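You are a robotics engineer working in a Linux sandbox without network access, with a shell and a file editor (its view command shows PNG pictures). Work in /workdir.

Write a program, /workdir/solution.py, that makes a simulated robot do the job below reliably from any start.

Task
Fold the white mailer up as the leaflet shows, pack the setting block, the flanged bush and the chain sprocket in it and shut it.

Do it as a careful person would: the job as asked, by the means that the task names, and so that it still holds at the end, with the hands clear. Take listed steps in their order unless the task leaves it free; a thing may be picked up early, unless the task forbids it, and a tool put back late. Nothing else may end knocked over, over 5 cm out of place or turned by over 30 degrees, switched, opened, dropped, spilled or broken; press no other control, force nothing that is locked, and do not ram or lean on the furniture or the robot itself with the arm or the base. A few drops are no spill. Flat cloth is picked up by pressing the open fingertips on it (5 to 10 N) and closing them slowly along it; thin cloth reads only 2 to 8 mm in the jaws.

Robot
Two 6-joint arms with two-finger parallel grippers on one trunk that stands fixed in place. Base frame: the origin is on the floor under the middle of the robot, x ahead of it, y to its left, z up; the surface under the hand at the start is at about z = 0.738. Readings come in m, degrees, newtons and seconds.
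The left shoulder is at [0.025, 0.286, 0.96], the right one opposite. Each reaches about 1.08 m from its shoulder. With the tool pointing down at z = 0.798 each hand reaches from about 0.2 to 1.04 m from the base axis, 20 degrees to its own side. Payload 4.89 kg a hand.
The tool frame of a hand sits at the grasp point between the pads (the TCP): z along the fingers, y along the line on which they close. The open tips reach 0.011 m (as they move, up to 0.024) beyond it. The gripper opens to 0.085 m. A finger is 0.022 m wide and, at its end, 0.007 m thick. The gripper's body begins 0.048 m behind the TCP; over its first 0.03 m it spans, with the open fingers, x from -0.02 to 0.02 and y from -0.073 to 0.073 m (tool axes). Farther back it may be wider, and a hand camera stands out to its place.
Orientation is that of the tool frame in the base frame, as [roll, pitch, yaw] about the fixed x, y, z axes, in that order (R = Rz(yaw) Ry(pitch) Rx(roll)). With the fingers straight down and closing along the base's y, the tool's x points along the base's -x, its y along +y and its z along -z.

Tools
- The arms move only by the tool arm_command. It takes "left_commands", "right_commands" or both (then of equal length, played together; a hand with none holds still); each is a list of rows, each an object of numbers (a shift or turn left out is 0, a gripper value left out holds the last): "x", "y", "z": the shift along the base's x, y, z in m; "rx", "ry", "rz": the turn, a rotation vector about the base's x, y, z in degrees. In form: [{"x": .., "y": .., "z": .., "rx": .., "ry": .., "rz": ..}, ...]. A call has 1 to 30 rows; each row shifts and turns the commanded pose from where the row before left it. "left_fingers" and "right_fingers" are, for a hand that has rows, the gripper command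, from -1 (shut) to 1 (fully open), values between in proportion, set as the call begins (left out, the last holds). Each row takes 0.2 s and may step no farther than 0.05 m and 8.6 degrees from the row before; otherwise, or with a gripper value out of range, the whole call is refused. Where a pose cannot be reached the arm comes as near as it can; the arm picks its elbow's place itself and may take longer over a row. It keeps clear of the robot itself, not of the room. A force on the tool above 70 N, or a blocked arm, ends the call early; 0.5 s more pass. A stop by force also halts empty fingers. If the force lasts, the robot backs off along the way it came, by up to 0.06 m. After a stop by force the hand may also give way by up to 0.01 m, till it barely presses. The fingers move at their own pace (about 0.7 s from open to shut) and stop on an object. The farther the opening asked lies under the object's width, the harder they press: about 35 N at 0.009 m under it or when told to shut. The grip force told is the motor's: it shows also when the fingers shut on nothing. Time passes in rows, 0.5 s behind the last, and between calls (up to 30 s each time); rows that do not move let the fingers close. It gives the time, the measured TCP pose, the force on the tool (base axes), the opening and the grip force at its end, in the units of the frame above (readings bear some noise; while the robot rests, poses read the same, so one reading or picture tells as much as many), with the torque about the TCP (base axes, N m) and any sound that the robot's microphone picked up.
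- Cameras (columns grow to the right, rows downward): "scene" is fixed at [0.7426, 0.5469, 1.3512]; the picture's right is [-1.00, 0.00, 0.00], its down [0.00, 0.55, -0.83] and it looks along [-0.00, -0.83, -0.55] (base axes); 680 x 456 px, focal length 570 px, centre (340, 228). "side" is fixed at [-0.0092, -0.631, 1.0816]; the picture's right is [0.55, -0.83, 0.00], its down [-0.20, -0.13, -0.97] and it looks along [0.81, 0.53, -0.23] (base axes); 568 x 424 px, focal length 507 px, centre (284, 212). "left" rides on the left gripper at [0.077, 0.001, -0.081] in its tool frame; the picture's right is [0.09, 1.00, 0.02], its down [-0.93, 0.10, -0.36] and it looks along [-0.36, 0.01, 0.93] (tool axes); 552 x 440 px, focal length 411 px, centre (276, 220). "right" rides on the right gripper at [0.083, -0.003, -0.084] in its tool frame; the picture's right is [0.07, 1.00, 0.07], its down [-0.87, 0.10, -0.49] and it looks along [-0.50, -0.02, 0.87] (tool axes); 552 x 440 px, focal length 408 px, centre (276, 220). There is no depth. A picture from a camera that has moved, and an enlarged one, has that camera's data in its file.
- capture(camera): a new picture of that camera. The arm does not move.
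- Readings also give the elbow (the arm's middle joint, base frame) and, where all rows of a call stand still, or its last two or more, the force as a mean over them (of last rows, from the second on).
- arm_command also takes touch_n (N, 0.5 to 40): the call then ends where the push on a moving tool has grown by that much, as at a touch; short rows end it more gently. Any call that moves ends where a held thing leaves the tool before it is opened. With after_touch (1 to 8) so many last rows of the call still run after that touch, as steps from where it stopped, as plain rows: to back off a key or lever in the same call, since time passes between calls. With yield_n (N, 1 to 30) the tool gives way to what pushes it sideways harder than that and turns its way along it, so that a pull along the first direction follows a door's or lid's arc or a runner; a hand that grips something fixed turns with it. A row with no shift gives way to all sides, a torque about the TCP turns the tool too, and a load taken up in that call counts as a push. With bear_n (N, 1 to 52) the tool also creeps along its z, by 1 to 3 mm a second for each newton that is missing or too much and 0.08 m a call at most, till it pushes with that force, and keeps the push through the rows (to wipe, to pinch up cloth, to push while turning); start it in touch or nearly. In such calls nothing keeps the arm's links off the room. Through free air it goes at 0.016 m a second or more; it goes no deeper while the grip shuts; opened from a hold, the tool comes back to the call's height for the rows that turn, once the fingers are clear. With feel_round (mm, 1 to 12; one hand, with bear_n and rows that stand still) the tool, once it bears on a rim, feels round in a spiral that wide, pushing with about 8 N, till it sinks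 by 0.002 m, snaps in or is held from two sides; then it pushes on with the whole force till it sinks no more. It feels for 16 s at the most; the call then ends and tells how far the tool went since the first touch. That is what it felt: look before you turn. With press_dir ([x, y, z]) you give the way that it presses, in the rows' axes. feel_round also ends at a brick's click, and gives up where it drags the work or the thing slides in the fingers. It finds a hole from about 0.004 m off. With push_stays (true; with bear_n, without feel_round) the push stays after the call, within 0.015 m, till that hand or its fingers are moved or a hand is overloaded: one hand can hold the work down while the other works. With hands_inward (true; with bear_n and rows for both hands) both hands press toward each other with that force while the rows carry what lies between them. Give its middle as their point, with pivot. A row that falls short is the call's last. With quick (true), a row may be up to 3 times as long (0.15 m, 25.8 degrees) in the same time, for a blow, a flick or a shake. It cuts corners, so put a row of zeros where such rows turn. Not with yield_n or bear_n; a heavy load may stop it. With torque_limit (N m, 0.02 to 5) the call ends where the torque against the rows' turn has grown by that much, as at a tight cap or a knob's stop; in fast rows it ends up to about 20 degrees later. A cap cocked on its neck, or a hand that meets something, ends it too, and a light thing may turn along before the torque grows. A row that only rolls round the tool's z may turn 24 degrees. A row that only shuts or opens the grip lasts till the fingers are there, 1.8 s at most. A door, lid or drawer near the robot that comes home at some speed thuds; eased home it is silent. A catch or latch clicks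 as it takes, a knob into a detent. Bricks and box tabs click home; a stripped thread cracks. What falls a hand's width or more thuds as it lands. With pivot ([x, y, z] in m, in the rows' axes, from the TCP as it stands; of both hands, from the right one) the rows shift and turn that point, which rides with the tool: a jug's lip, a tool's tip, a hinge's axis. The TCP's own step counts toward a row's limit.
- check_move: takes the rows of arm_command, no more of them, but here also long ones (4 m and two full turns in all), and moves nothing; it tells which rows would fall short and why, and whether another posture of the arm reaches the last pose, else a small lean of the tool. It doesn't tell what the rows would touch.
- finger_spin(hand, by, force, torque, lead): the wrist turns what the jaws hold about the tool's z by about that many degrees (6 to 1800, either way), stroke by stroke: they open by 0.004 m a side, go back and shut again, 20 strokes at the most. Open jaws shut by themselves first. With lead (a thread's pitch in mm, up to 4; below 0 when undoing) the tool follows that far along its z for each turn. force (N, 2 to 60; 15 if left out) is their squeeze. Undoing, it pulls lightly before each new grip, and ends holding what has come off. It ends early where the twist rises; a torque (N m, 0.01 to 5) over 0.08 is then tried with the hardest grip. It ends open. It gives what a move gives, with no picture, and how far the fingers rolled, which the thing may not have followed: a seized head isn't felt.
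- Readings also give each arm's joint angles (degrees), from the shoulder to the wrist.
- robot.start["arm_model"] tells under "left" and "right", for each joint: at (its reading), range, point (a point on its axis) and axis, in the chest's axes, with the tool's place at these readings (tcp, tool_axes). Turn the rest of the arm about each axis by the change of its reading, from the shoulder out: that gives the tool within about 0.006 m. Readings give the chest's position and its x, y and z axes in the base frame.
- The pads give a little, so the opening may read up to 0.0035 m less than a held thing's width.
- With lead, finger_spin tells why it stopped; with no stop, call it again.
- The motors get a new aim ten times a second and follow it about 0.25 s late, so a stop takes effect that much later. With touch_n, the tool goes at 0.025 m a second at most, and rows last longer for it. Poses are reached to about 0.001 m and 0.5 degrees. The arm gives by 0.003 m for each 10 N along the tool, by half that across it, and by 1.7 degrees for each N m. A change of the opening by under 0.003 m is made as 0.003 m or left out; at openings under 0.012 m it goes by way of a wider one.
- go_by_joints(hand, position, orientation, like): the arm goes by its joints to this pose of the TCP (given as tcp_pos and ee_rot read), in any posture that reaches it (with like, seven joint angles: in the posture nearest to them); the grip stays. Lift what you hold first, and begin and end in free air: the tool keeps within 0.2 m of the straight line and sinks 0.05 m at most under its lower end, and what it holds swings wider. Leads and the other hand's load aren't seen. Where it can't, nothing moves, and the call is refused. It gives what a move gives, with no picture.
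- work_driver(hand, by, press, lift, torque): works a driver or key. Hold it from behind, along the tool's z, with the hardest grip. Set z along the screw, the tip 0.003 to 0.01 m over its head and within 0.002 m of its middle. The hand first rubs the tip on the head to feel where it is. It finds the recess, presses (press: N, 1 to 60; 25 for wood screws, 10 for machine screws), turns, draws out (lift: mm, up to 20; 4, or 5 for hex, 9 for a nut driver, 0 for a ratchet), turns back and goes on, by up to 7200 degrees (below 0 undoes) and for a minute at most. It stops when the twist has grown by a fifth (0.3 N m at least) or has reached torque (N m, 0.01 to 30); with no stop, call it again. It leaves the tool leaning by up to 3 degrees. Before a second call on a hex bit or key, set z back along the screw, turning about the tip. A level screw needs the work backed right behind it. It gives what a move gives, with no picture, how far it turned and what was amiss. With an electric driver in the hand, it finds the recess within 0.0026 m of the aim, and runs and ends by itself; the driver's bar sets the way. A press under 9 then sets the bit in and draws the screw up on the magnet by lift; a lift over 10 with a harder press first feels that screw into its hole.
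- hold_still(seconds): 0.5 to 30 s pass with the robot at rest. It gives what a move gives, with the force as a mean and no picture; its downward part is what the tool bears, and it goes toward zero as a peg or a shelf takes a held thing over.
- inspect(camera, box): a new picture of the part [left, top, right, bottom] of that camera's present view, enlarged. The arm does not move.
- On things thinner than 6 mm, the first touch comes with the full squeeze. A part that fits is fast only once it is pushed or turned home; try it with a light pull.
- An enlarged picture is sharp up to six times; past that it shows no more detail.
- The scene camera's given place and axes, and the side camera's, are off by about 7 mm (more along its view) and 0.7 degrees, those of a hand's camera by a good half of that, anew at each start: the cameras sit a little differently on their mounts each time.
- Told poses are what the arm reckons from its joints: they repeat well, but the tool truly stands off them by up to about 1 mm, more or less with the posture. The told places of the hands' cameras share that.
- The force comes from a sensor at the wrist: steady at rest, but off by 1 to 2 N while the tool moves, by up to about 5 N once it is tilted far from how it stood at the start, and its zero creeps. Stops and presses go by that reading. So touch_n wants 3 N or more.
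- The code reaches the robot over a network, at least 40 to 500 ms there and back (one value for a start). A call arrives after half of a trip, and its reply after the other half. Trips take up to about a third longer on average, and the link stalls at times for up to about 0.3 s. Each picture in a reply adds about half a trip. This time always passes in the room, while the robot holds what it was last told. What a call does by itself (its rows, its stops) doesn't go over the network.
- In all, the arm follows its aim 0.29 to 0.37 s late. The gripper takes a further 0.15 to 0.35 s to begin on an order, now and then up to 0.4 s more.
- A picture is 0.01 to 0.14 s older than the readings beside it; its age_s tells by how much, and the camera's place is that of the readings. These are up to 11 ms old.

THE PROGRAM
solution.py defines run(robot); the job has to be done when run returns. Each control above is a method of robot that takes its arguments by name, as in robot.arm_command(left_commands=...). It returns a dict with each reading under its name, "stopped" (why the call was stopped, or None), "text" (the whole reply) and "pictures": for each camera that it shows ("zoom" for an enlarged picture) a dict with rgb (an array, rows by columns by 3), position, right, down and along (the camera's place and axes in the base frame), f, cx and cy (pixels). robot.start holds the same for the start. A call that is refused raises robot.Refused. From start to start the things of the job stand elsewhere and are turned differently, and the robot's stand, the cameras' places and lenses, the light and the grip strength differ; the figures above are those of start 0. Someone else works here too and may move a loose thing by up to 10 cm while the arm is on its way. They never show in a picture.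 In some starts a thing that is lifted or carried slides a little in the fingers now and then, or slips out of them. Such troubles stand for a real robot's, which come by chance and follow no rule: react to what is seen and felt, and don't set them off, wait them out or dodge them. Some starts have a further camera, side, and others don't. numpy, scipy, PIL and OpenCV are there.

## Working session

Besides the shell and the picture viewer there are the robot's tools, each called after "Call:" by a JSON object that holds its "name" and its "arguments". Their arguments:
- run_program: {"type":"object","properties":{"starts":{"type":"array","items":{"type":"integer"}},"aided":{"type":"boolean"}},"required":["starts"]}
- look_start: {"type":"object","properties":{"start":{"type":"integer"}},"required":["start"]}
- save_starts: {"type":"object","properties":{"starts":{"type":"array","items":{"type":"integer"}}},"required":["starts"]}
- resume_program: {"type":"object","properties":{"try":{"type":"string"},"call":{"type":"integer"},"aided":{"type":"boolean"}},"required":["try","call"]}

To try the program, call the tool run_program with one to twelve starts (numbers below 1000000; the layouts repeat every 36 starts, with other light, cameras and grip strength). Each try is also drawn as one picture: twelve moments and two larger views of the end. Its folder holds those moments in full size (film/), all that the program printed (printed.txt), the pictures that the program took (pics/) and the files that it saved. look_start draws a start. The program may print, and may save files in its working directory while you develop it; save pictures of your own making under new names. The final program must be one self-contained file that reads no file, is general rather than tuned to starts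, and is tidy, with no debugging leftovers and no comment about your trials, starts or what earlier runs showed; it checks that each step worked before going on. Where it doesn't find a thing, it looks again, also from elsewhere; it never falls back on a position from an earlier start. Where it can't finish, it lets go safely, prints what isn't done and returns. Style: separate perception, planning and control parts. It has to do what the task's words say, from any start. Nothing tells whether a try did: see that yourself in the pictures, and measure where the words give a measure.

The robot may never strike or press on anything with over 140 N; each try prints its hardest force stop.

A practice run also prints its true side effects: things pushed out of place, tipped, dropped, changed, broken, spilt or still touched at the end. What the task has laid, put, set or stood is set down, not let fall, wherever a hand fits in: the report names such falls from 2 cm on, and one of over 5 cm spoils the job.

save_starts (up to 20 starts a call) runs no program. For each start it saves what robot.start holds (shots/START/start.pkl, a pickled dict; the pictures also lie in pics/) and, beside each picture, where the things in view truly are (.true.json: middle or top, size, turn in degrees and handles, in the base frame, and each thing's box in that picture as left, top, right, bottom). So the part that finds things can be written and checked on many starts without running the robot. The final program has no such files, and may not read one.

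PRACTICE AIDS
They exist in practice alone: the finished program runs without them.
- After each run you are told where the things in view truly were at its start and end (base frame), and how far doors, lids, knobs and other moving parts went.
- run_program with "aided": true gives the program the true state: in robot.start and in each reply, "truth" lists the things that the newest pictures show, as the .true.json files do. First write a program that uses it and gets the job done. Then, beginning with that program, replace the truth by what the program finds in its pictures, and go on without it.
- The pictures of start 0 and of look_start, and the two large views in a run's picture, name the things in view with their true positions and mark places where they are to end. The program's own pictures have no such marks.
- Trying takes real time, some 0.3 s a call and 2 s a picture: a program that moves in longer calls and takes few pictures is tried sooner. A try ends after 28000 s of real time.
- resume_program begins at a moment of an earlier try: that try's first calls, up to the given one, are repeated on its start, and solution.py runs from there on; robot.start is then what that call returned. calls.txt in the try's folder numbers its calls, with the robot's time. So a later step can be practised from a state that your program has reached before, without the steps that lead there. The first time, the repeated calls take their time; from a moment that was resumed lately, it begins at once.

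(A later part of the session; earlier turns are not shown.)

View /workdir/w/m1.png

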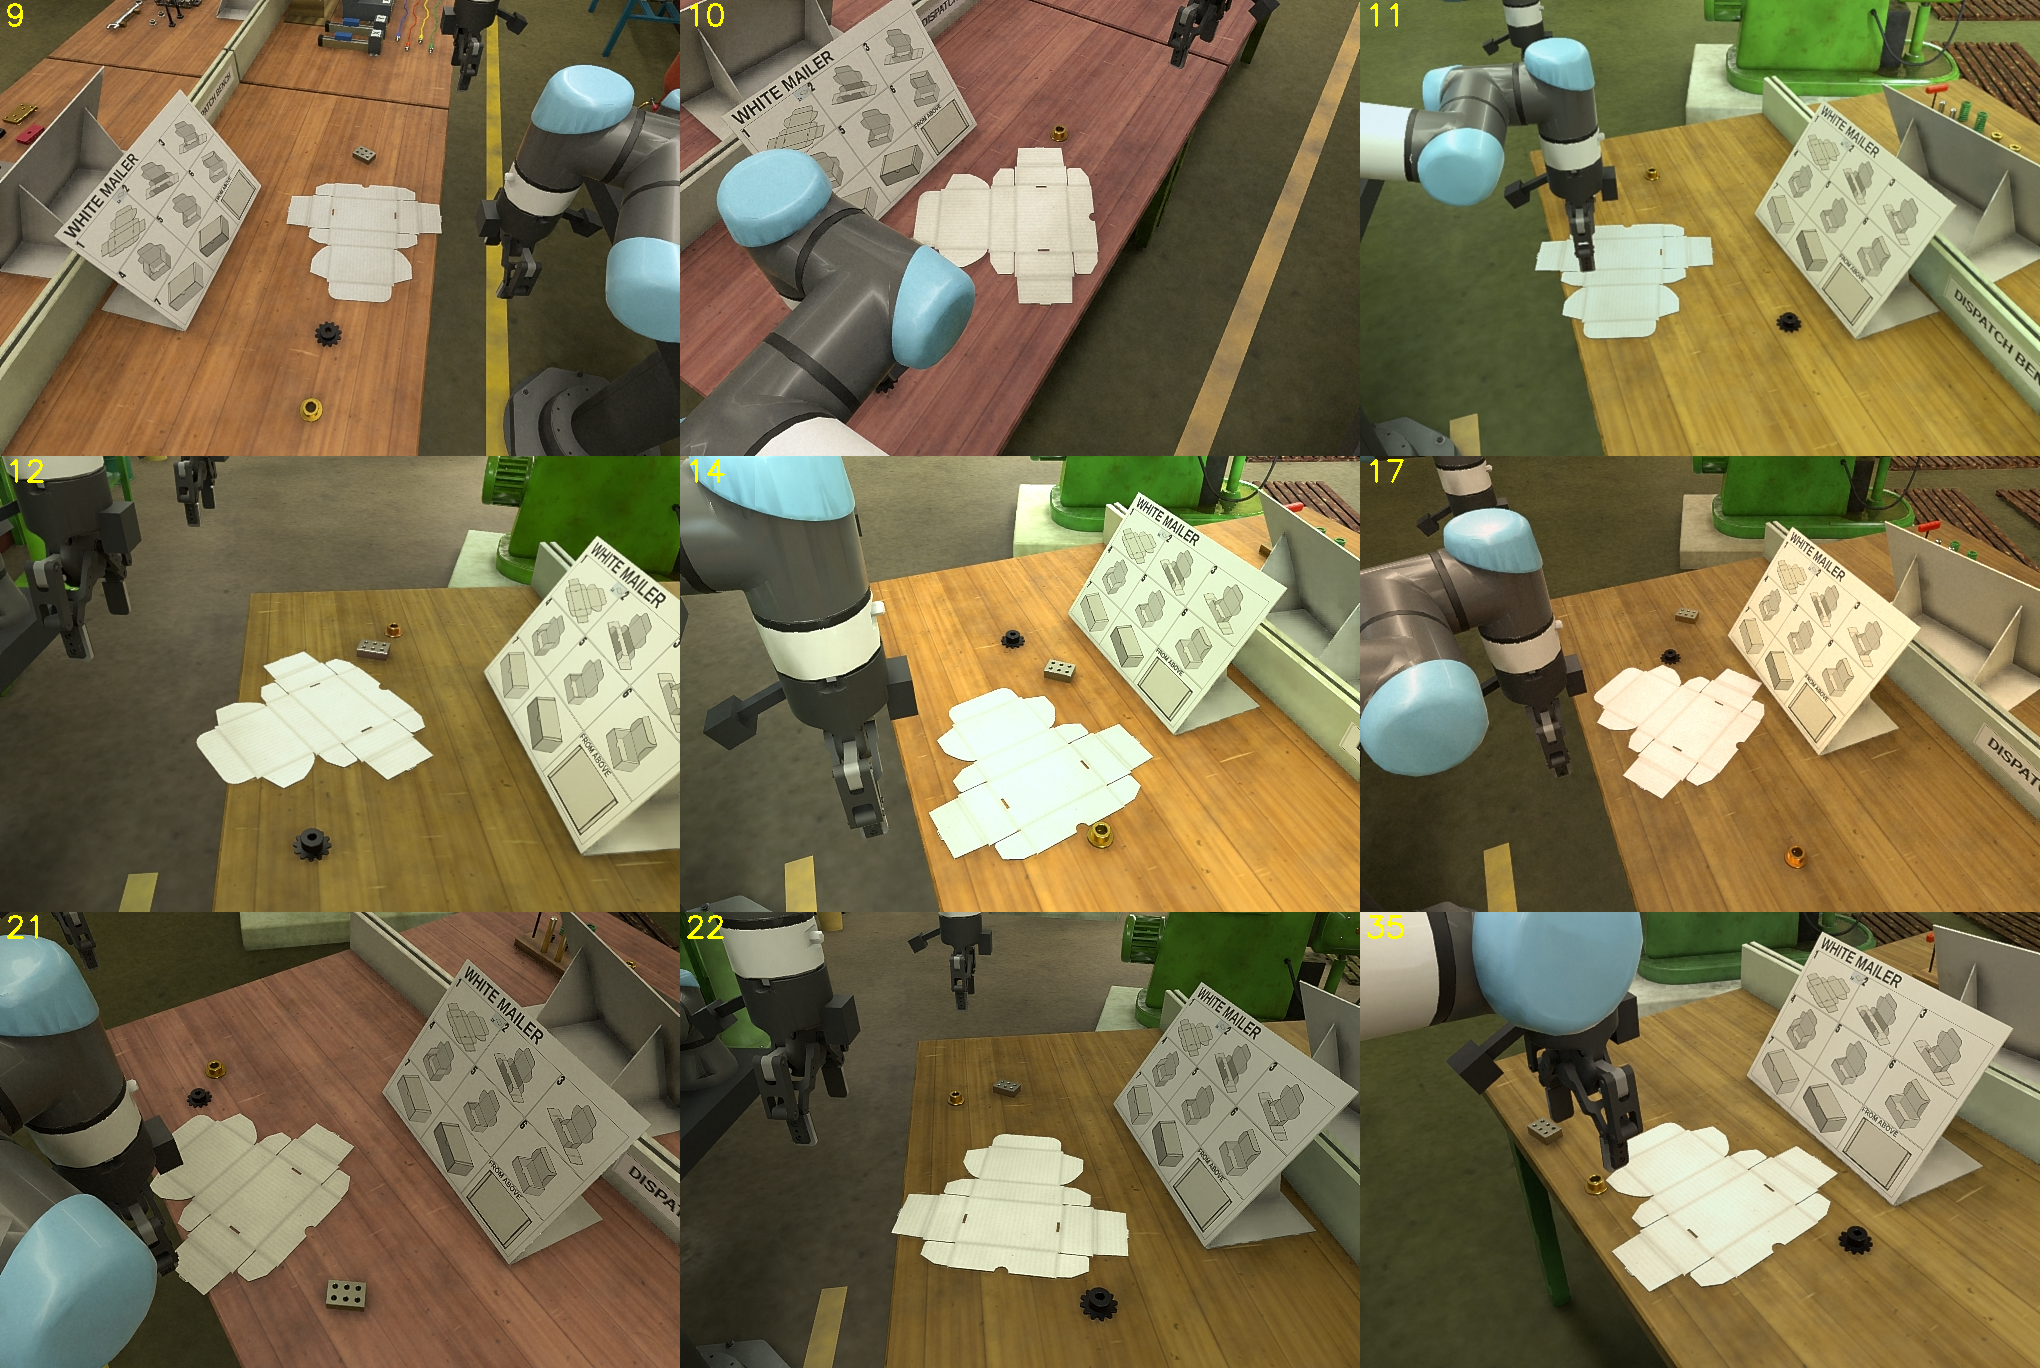

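Call:
{"name": "run_program", "arguments": {"starts": [0], "aided": true}}

```text
start 0: the program ran to its end; ended at 7 s after 7 calls; force stops 0; side effects: none; picture: runs/003_start0/film.png
truly, at the start (base frame, m): white mailer middle [0.794, -0.172, 0.74], turned -126.0 degrees; setting block middle [0.712, 0.052, 0.748], turned 137.0 degrees; white mailer inside top [0.797, -0.174, 0.741], turned -126.0 degrees; flanged bush middle [0.836, 0.033, 0.748], turned -114.0 degrees; chain sprocket middle [0.762, -0.503, 0.748], turned 171.0 degrees; white mailer right inner wall middle [0.699, -0.304, 0.74], turned to 0.0 degrees (shut 90.0, open 0.0); white mailer right front ear middle [0.674, -0.211, 0.74], turned to -0.0 degrees (shut 90.0, open 0.0); white mailer right wall top middle [0.715, -0.282, 0.74], turned to -0.0 degrees (shut 90.0, open 0.0); white mailer right outer wall middle [0.731, -0.259, 0.74], turned to -0.0 degrees (shut 90.0, open 0.0); white mailer right back ear middle [0.795, -0.298, 0.74], turned to 0.0 degrees (shut 90.0, open 0.0); white mailer front wall middle [0.733, -0.127, 0.74], turned to 0.0 degrees (shut 90.0, open 0.0); white mailer left front ear middle [0.793, -0.045, 0.74], turned to -0.0 degrees (shut 90.0, open 0.0); white mailer right lid wing middle [0.865, -0.333, 0.74], turned to 0.0 degrees (shut 90.0, open 0.0); white mailer back wall middle [0.856, -0.216, 0.74], turned to -0.0 degrees (shut 90.0, open 0.0)
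truly, at the end (base frame, m): white mailer middle [0.794, -0.172, 0.74], turned -126.0 degrees; setting block middle [0.712, 0.052, 0.748], turned 137.0 degrees; white mailer inside top [0.797, -0.174, 0.741], turned -126.0 degrees; flanged bush middle [0.836, 0.033, 0.748], turned -114.0 degrees; chain sprocket middle [0.762, -0.503, 0.748], turned 171.0 degrees; white mailer right back ear middle [0.795, -0.298, 0.74], turned to 0.0 degrees (shut 90.0, open 0.0); white mailer right lid wing middle [0.865, -0.333, 0.74], turned to 0.0 degrees (shut 90.0, open 0.0); white mailer right outer wall middle [0.731, -0.259, 0.74], turned to -0.0 degrees (shut 90.0, open 0.0); white mailer right wall top middle [0.715, -0.282, 0.74], turned to -0.0 degrees (shut 90.0, open 0.0); white mailer back wall middle [0.856, -0.216, 0.74], turned to -0.0 degrees (shut 90.0, open 0.0); white mailer right inner wall middle [0.699, -0.304, 0.74], turned to 0.0 degrees (shut 90.0, open 0.0); white mailer lid middle [0.916, -0.26, 0.74], turned to -0.0 degrees (shut 90.0, open 0.0); white mailer tuck flap middle [0.973, -0.301, 0.74], turned to -0.0 degrees (shut 90.0, open 0.0); white mailer right front ear middle [0.674, -0.211, 0.74], turned to -0.0 degrees (shut 90.0, open 0.0); white mailer left lid wing middle [0.969, -0.188, 0.74], turned to 0.0 degrees (shut 90.0, open 0.0); leaflet middle [1.111, -0.331, 0.871], turned -108.0 degrees
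truly, parts that move: white mailer right inner wall turns from 90 (shut) to 0 (open) degrees: 0 at the start, 0 to 0 on the way, 0 at the end; white mailer right front ear turns from 90 (shut) to 0 (open) degrees: -0 at the start, -0 to -0 on the way, -0 at the end; white mailer right wall top turns from 90 (shut) to 0 (open) degrees: -0 at the start, -0 to -0 on the way, -0 at the end; white mailer right outer wall turns from 90 (shut) to 0 (open) degrees: -0 at the start, -0 to -0 on the way, -0 at the end; white mailer right back ear turns from 90 (shut) to 0 (open) degrees: 0 at the start, 0 to 0 on the way, 0 at the end; white mailer front wall turns from 90 (shut) to 0 (open) degrees: 0 at the start, 0 to 0 on the way, 0 at the end; white mailer left front ear turns from 90 (shut) to 0 (open) degrees: -0 at the start, -0 to -0 on the way, -0 at the end; white mailer right lid wing turns from 90 (shut) to 0 (open) degrees: 0 at the start, 0 to 0 on the way, 0 at the end
0, 'shut_open': [90.0, 0.0]}, {'name': 'white mailer right lid wing', 'centre': [0.865, -0.333, 0.74], 'handles': [[0.865, -0.351, 0.74]], 'moves': 'turns', 'axis': [-0.81, 0.59, 0.0], 'pivot': [0.873, -0.317, 0.74], 'now': 0.0, 'shut_open': [90.0, 0.0]}, {'name': 'white mailer back wall', 'centre': [0.856, -0.216, 0.74], 'moves': 'turns', 'axis': [-0.59, -0.81, 0.0], 'pivot': [0.836, -0.202, 0.74], 'now': -0.0, 'shut_open': [90.0, 0.0]}]
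['Refused', '_answer', '_n', 'start']
2.61 times; it has an f, cx and cy of its own
time_s: 3.4
left_tcp_pos: [0.5375, 0.1569, 1.0267]
left_ee_rot: [180.0, 0.0, 179.9]
left_force: [-0.3, -0.2, 0.4]
left_wrist_torque: [0.02, -0.04, 0.01]
left_gripper_width: 0.0851
left_grip_force: 0.1
left_joint angles: [14.7, 7.2, 0.0, 99.5, 106.8, 90.1, 14.5]
left_elbow: [0.11, 0.4, 1.3821]
right_tcp_pos: [0.736, -0.175, 1.0309]
right_ee_rot: [-180.0, 0.0, -180.0]
right_force: [0.1, 0.6, -0.2]
right_wrist_torque: [-0.08, 0.0, 0.0]
right_gripper_width: 0.0851
right_grip_force: 0.0
right_joint angles: [9.2, 30.8, 0.0, 66.7, 97.6, 90.0, 9.2]
right_elbow: [0.274, -0.378, 1.3251]
right joints allow a turn about the tool's z of: [160.0, -180.0]
chest position: [0.0001, -0.0, 0.96]
chest axes: [[1.0, 0.0001, -0.0001], [-0.0001, 1.0, 0.0], [0.0001, 0.0, 1.0]]
dict_keys(['stopped', 'text', 'time_s', 'left_tcp_pos', 'left_ee_rot', 'left_force', 'left_wrist_torque', 'left_gripper_width', 'left_grip_force', 'left_joint angles', 'left_elbow', 'right_tcp_pos', 'right_ee_rot', 'right_force', 'right_wrist_torque', 'right_gripper_width', 'right_grip_force', 'right_joint angles', 'right_elbow', "right joints allow a turn about the tool's z of", 'chest position', 'chest axes', 'truth', 'pictures'])
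dict_keys([])
taken
time_s: 6.3
left_tcp_pos: [0.5374, 0.1565, 1.0268]
left_ee_rot: [180.0, 0.0, 179.9]
left_force: [-0.4, 0.3, 0.0]
left_wrist_torque: [-0.03, -0.04, 0.0]
left_gripper_width: 0.0851
left_grip_force: 0.1
left_joint angles: [14.7, 7.2, 0.0, 99.5, 106.8, 90.0, 14.5]
left_elbow: [0.11, 0.4, 1.3821]
right_tcp_pos: [0.8159, -0.3253, 1.0315]
right_ee_rot: [171.2, 38.9, 155.9]
right_force: [-0.4, -0.6, 0.9]
right_wrist_torque: [0.07, 0.01, 0.08]
right_gripper_width: 0.0851
right_grip_force: 0.0
right_joint angles: [-1.1, 25.2, 0.0, 93.8, 158.5, 95.9, 17.8]
right_elbow: [0.2409, -0.416, 1.344]
right joints allow a turn about the tool's z of: [150.0, -190.0]
chest position: [0.0, -0.0, 0.96]
chest axes: [[1.0, 0.0, 0.0], [0.0, 1.0, 0.0], [0.0, 0.0, 1.0]]
```

```bash
cd /workdir; ls -R runs/003_start0 | head -60; cat runs/003_start0/calls.txt
```

```text
runs/003_start0:
b_right.png
calls.txt
d_right.png
film
film.png
leaf1_zoom.png
leaf2_zoom.png
leaf_zoom.png
pics
printed.txt
solution.py

runs/003_start0/film:
00_0s.png
01_0s.png
02_0s.png
03_6s.png
04_6s.png
05_6s.png
06_6s.png
07_6s.png
08_6s.png
09_7s.png
10_7s.png
11_7s.png

runs/003_start0/pics:
000_left.json
000_left.png
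000_right.json
000_right.png
000_scene.json
000_scene.png
000_side.json
000_side.png
001_zoom.json
001_zoom.png
002_zoom.json
002_zoom.png
003_zoom.json
003_zoom.png
005_right.json
005_right.png
008_right.json
008_right.png
1 0.1 s inspect
2 0.3 s inspect
3 0.5 s inspect
4 3.4 s arm_command
5 3.5 s capture
6 6.3 s arm_command
7 6.4 s capture
```

View /workdir/runs/003_start0/b_right.png

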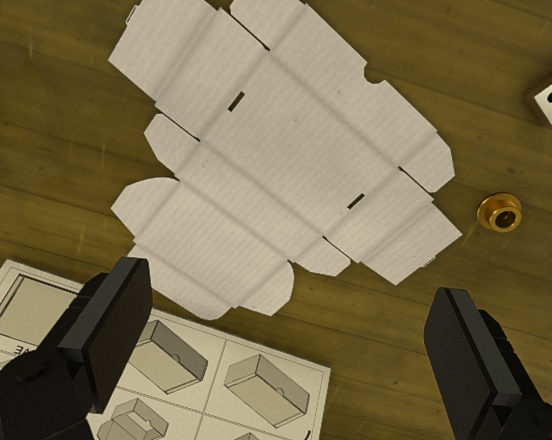

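View /workdir/runs/003_start0/d_right.png

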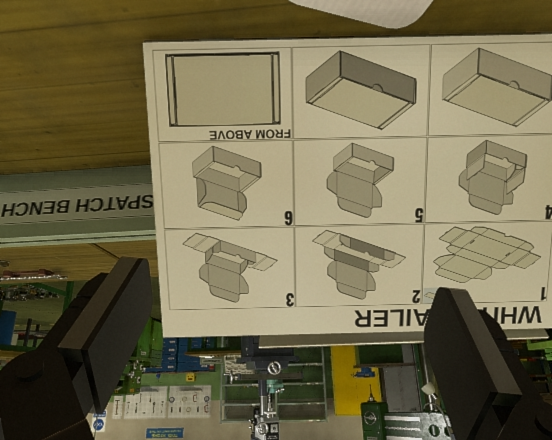

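View /workdir/runs/003_start0/leaf_zoom.png

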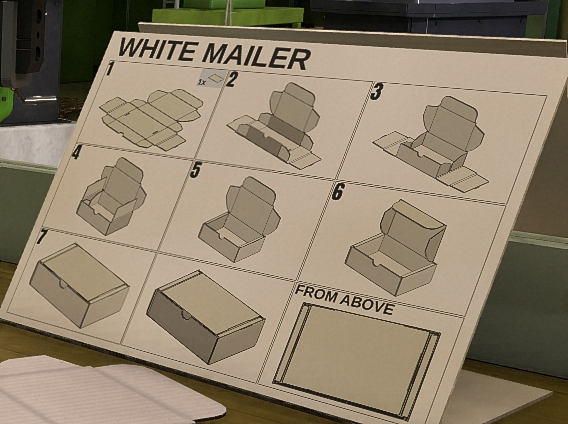

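View /workdir/runs/003_start0/film.png

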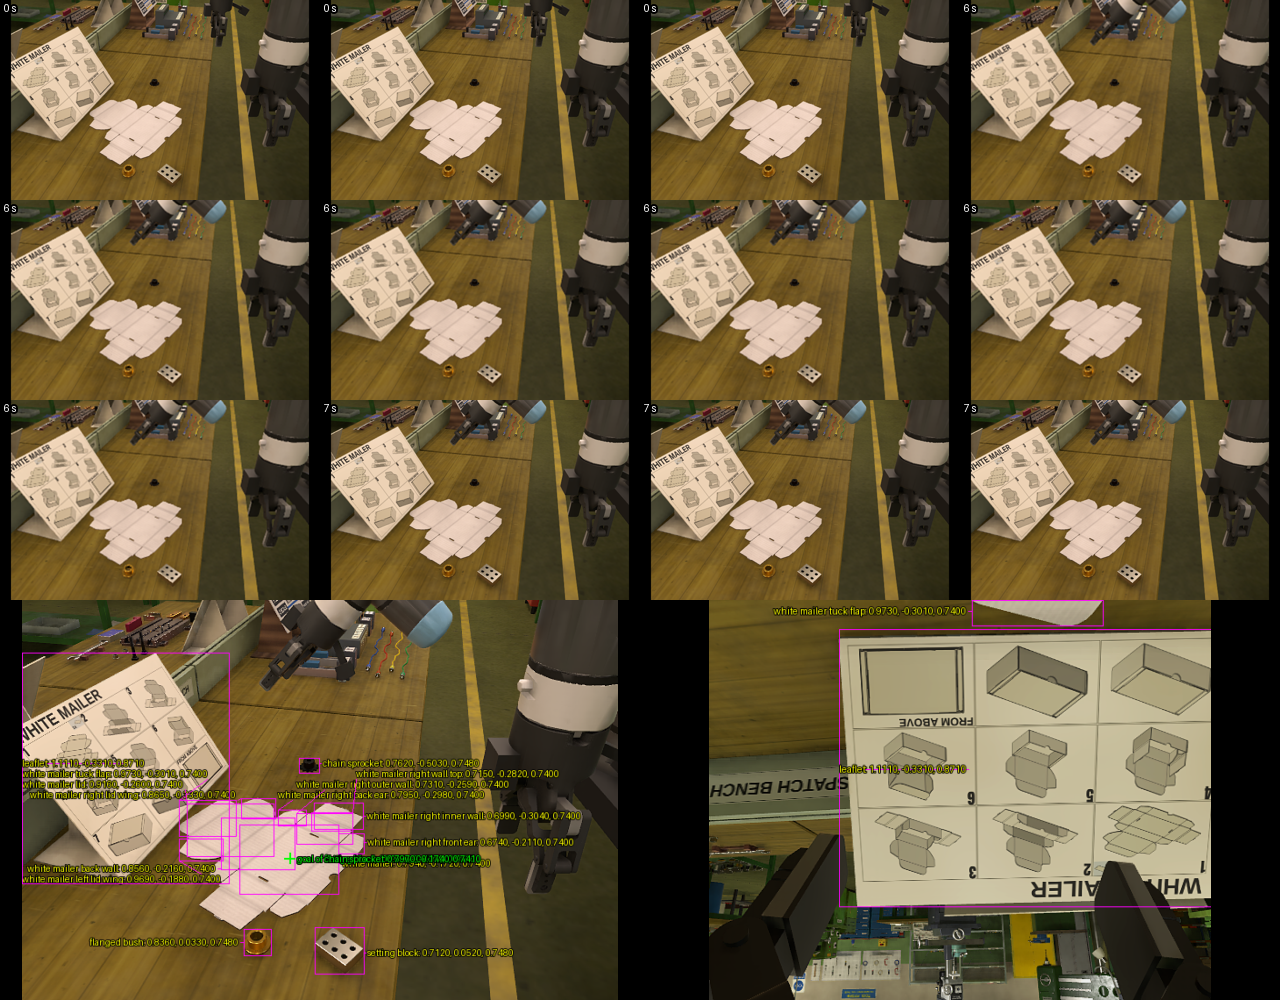

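```bash
cd /workdir; cat > solution.py <<'E'
import numpy as np, cv2, pickle
from scipy.spatial.transform import Rotation as Ro
def save(r,name):
    for c,p in r['pictures'].items():
        cv2.imwrite(f'{name}_{c}.png',p['rgb'][:,:,::-1])
        pickle.dump(p,open(f'{name}_{c}.pkl','wb'))
T={}
def go(robot,r,h,p,R):
    p0=np.array(r[h+'_tcp_pos']); R0=Ro.from_euler('xyz',r[h+'_ee_rot'],degrees=True)
    d=np.array(p)-p0; w=np.degrees((R*R0.inv()).as_rotvec())
    n=int(max(np.linalg.norm(d)/0.03,np.linalg.norm(w)/7))+1
    rows=[dict(zip(['x','y','z','rx','ry','rz'],map(float,list(d/n)+list(w/n))))]*n
    r=robot.arm_command(**{h+'_commands':rows})
    print(r['stopped'],r[h+'_tcp_pos'])
    return r
def run(robot):
    s=robot.start
    r=robot.arm_command(right_commands=[{'x':0.02,'y':0.015}]*10)
    r=robot.arm_command(right_commands=[{'ry':-4,'x':0.008,'y':-0.015,'rz':-2}]*10)
    for i,b in enumerate([[150,135,300,230],[290,135,430,230],[420,135,552,230],[150,220,300,310],[290,220,430,310],[420,220,552,310],[290,40,430,140],[150,40,300,140]]):
        save(robot.inspect(camera='right',box=b),f'L{i}')
    R=Ro.from_euler('z',-36,degrees=True)*Ro.from_euler('y',28,degrees=True)*Ro.from_euler('xyz',[180,0,180],degrees=True)
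    r=go(robot,r,'right',[0.83,-0.2,1.03],R)
    r=robot.capture(camera='right'); save(r,'top')
    for t in r['truth']: T[t['name']]=t
    k=0
    for v in range(0,440,110):
        for u in range(0,552,138):
            q=robot.inspect(camera='right',box=[u,v,u+138,v+110]); save(q,f'Z{k}'); k+=1
            for t in q['truth']: T[t['name']]=t
    for t in T.values(): print(t)
E
```

```text
(no output)
```

Call:
{"name": "run_program", "arguments": {"starts": [0], "aided": true}}

```text
start 0: the program ran to its end; ended at 13 s after 28 calls; force stops 0; side effects: none; picture: runs/004_start0/film.png
truly, at the start (base frame, m): white mailer middle [0.794, -0.172, 0.74], turned -126.0 degrees; setting block middle [0.712, 0.052, 0.748], turned 137.0 degrees; white mailer inside top [0.797, -0.174, 0.741], turned -126.0 degrees; flanged bush middle [0.836, 0.033, 0.748], turned -114.0 degrees; chain sprocket middle [0.762, -0.503, 0.748], turned 171.0 degrees; white mailer right inner wall middle [0.699, -0.304, 0.74], turned to 0.0 degrees (shut 90.0, open 0.0); white mailer right front ear middle [0.674, -0.211, 0.74], turned to -0.0 degrees (shut 90.0, open 0.0); white mailer right wall top middle [0.715, -0.282, 0.74], turned to -0.0 degrees (shut 90.0, open 0.0); white mailer right outer wall middle [0.731, -0.259, 0.74], turned to -0.0 degrees (shut 90.0, open 0.0); white mailer right back ear middle [0.795, -0.298, 0.74], turned to 0.0 degrees (shut 90.0, open 0.0); white mailer front wall middle [0.733, -0.127, 0.74], turned to 0.0 degrees (shut 90.0, open 0.0); white mailer left front ear middle [0.793, -0.045, 0.74], turned to -0.0 degrees (shut 90.0, open 0.0); white mailer right lid wing middle [0.865, -0.333, 0.74], turned to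 0.0 degrees (shut 90.0, open 0.0); white mailer back wall middle [0.856, -0.216, 0.74], turned to -0.0 degrees (shut 90.0, open 0.0)
truly, at the end (base frame, m): white mailer middle [0.794, -0.172, 0.74], turned -126.0 degrees; setting block middle [0.712, 0.052, 0.748], turned 137.0 degrees; white mailer inside top [0.797, -0.174, 0.741], turned -126.0 degrees; flanged bush middle [0.836, 0.033, 0.748], turned -114.0 degrees; chain sprocket middle [0.762, -0.503, 0.748], turned 171.0 degrees; white mailer back wall middle [0.856, -0.216, 0.74], turned to -0.0 degrees (shut 90.0, open 0.0); white mailer right back ear middle [0.795, -0.298, 0.74], turned to 0.0 degrees (shut 90.0, open 0.0); white mailer lid middle [0.916, -0.26, 0.74], turned to -0.0 degrees (shut 90.0, open 0.0); white mailer right outer wall middle [0.731, -0.259, 0.74], turned to -0.0 degrees (shut 90.0, open 0.0); white mailer left back ear middle [0.914, -0.133, 0.74], turned to 0.0 degrees (shut 90.0, open 0.0); white mailer front wall middle [0.733, -0.127, 0.74], turned to 0.0 degrees (shut 90.0, open 0.0); white mailer left outer wall middle [0.857, -0.084, 0.74], turned to -0.0 degrees (shut 90.0, open 0.0); white mailer right lid wing middle [0.865, -0.333, 0.74], turned to 0.0 degrees (shut 90.0, open 0.0); white mailer right wall top middle [0.715, -0.282, 0.74], turned to -0.0 degrees (shut 90.0, open 0.0); white mailer left lid wing middle [0.969, -0.188, 0.74], turned to 0.0 degrees (shut 90.0, open 0.0); white mailer right front ear middle [0.674, -0.211, 0.74], turned to -0.0 degrees (shut 90.0, open 0.0)
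truly, parts that move: white mailer right inner wall turns from 90 (shut) to 0 (open) degrees: 0 at the start, 0 to 0 on the way, 0 at the end; white mailer right front ear turns from 90 (shut) to 0 (open) degrees: -0 at the start, -0 to -0 on the way, -0 at the end; white mailer right wall top turns from 90 (shut) to 0 (open) degrees: -0 at the start, -0 to -0 on the way, -0 at the end; white mailer right outer wall turns from 90 (shut) to 0 (open) degrees: -0 at the start, -0 to -0 on the way, -0 at the end; white mailer right back ear turns from 90 (shut) to 0 (open) degrees: 0 at the start, 0 to 0 on the way, 0 at the end; white mailer front wall turns from 90 (shut) to 0 (open) degrees: 0 at the start, 0 to 0 on the way, 0 at the end; white mailer left front ear turns from 90 (shut) to 0 (open) degrees: -0 at the start, -0 to -0 on the way, -0 at the end; white mailer right lid wing turns from 90 (shut) to 0 (open) degrees: 0 at the start, 0 to 0 on the way, 0 at the end
: [0.836, 0.033, 0.748], 'size': [0.042, 0.042, 0.02], 'yaw': -114.0, 'tilt': 0, 'foot_top_z': [0.738, 0.758]}
{'name': 'chain sprocket', 'centre': [0.762, -0.503, 0.748], 'size': [0.046, 0.046, 0.021], 'yaw': 171.0, 'tilt': 0, 'foot_top_z': [0.738, 0.759]}
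{'name': 'white mailer back wall', 'centre': [0.856, -0.216, 0.74], 'moves': 'turns', 'axis': [-0.59, -0.81, 0.0], 'pivot': [0.836, -0.202, 0.74], 'now': -0.0, 'shut_open': [90.0, 0.0]}
{'name': 'white mailer right back ear', 'centre': [0.795, -0.298, 0.74], 'handles': [[0.782, -0.31, 0.74]], 'moves': 'turns', 'axis': [-0.81, 0.59, 0.0], 'pivot': [0.81, -0.281, 0.74], 'now': 0.0, 'shut_open': [90.0, 0.0]}
{'name': 'white mailer lid', 'centre': [0.916, -0.26, 0.74], 'moves': 'turns', 'axis': [-0.59, -0.81, 0.0], 'pivot': [0.876, -0.23, 0.74], 'now': -0.0, 'shut_open': [90.0, 0.0]}
{'name': 'white mailer right outer wall', 'centre': [0.731, -0.259, 0.74], 'moves': 'turns', 'axis': [-0.81, 0.59, 0.0], 'pivot': [0.745, -0.239, 0.74], 'now': -0.0, 'shut_open': [90.0, 0.0]}
{'name': 'white mailer left back ear', 'centre': [0.914, -0.133, 0.74], 'handles': [[0.921, -0.116, 0.74]], 'moves': 'turns', 'axis': [0.81, -0.59, 0.0], 'pivot': [0.903, -0.152, 0.74], 'now': 0.0, 'shut_open': [90.0, 0.0]}
{'name': 'white mailer front wall', 'centre': [0.733, -0.127, 0.74], 'moves': 'turns', 'axis': [0.59, 0.81, 0.0], 'pivot': [0.752, -0.141, 0.74], 'now': 0.0, 'shut_open': [90.0, 0.0]}
{'name': 'white mailer left outer wall', 'centre': [0.857, -0.084, 0.74], 'moves': 'turns', 'axis': [0.81, -0.59, 0.0], 'pivot': [0.843, -0.104, 0.74], 'now': -0.0, 'shut_open': [90.0, 0.0]}
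{'name': 'white mailer right lid wing', 'centre': [0.865, -0.333, 0.74], 'handles': [[0.865, -0.351, 0.74]], 'moves': 'turns', 'axis': [-0.81, 0.59, 0.0], 'pivot': [0.873, -0.317, 0.74], 'now': 0.0, 'shut_open': [90.0, 0.0]}
{'name': 'white mailer right wall top', 'centre': [0.715, -0.282, 0.74], 'moves': 'turns', 'axis': [-0.81, 0.59, 0.0], 'pivot': [0.717, -0.279, 0.74], 'now': -0.0, 'shut_open': [90.0, 0.0]}
{'name': 'white mailer left lid wing', 'centre': [0.969, -0.188, 0.74], 'handles': [[0.987, -0.182, 0.74]], 'moves': 'turns', 'axis': [0.81, -0.59, 0.0], 'pivot': [0.957, -0.2, 0.74], 'now': 0.0, 'shut_open': [90.0, 0.0]}
{'name': 'white mailer right front ear', 'centre': [0.674, -0.211, 0.74], 'handles': [[0.667, -0.227, 0.74]], 'moves': 'turns', 'axis': [-0.81, 0.59, 0.0], 'pivot': [0.685, -0.191, 0.74], 'now': -0.0, 'shut_open': [90.0, 0.0]}
```

```bash
cd /workdir; cat > w/ortho.py <<'E'
import pickle,numpy as np,cv2
d='runs/004_start0/'
ims=[cv2.imread(d+f'L{i}_zoom.png')[::-1,::-1] for i in [5,4,3,2,1,0,6,7]]
ims=[cv2.resize(i,(680,450)) for i in ims]+[np.zeros((450,680,3),np.uint8)]
cv2.imwrite('w/leaf.png',np.vstack([np.hstack(ims[i:i+3]) for i in range(0,9,3)]))
c=np.array([0.794,-0.1715,0.741]); a=np.radians(-126.0)
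ex=np.array([np.cos(a),np.sin(a),0]); ey=np.array([-np.sin(a),np.cos(a),0])
S=4
xs=np.arange(-200*S,200*S)/S/1000; ys=np.arange(260*S,-120*S,-1)/S/1000
X,Y=np.meshgrid(xs,ys); P=c+X[...,None]*ex+Y[...,None]*ey
out=np.zeros(X.shape+(3,),np.uint8)
for k in range(16):
    p=pickle.load(open(d+f'Z{k}_zoom.pkl','rb'))
    q=P-p['position']; z=q@p['along']
    u=(q@p['right'])/z*p['f']+p['cx']-.5; v=(q@p['down'])/z*p['f']+p['cy']-.5
    h,w=p['rgb'].shape[:2]
    m=(u>-1)&(v>-1)&(u<w)&(v<h)
    im=cv2.remap(p['rgb'][:,:,::-1],u.astype('f4'),v.astype('f4'),cv2.INTER_LINEAR,borderMode=cv2.BORDER_REPLICATE)
    out[m]=im[m]
cv2.imwrite('w/ortho.png',out)
E
python3 w/ortho.py
```

```text
(no output)
```

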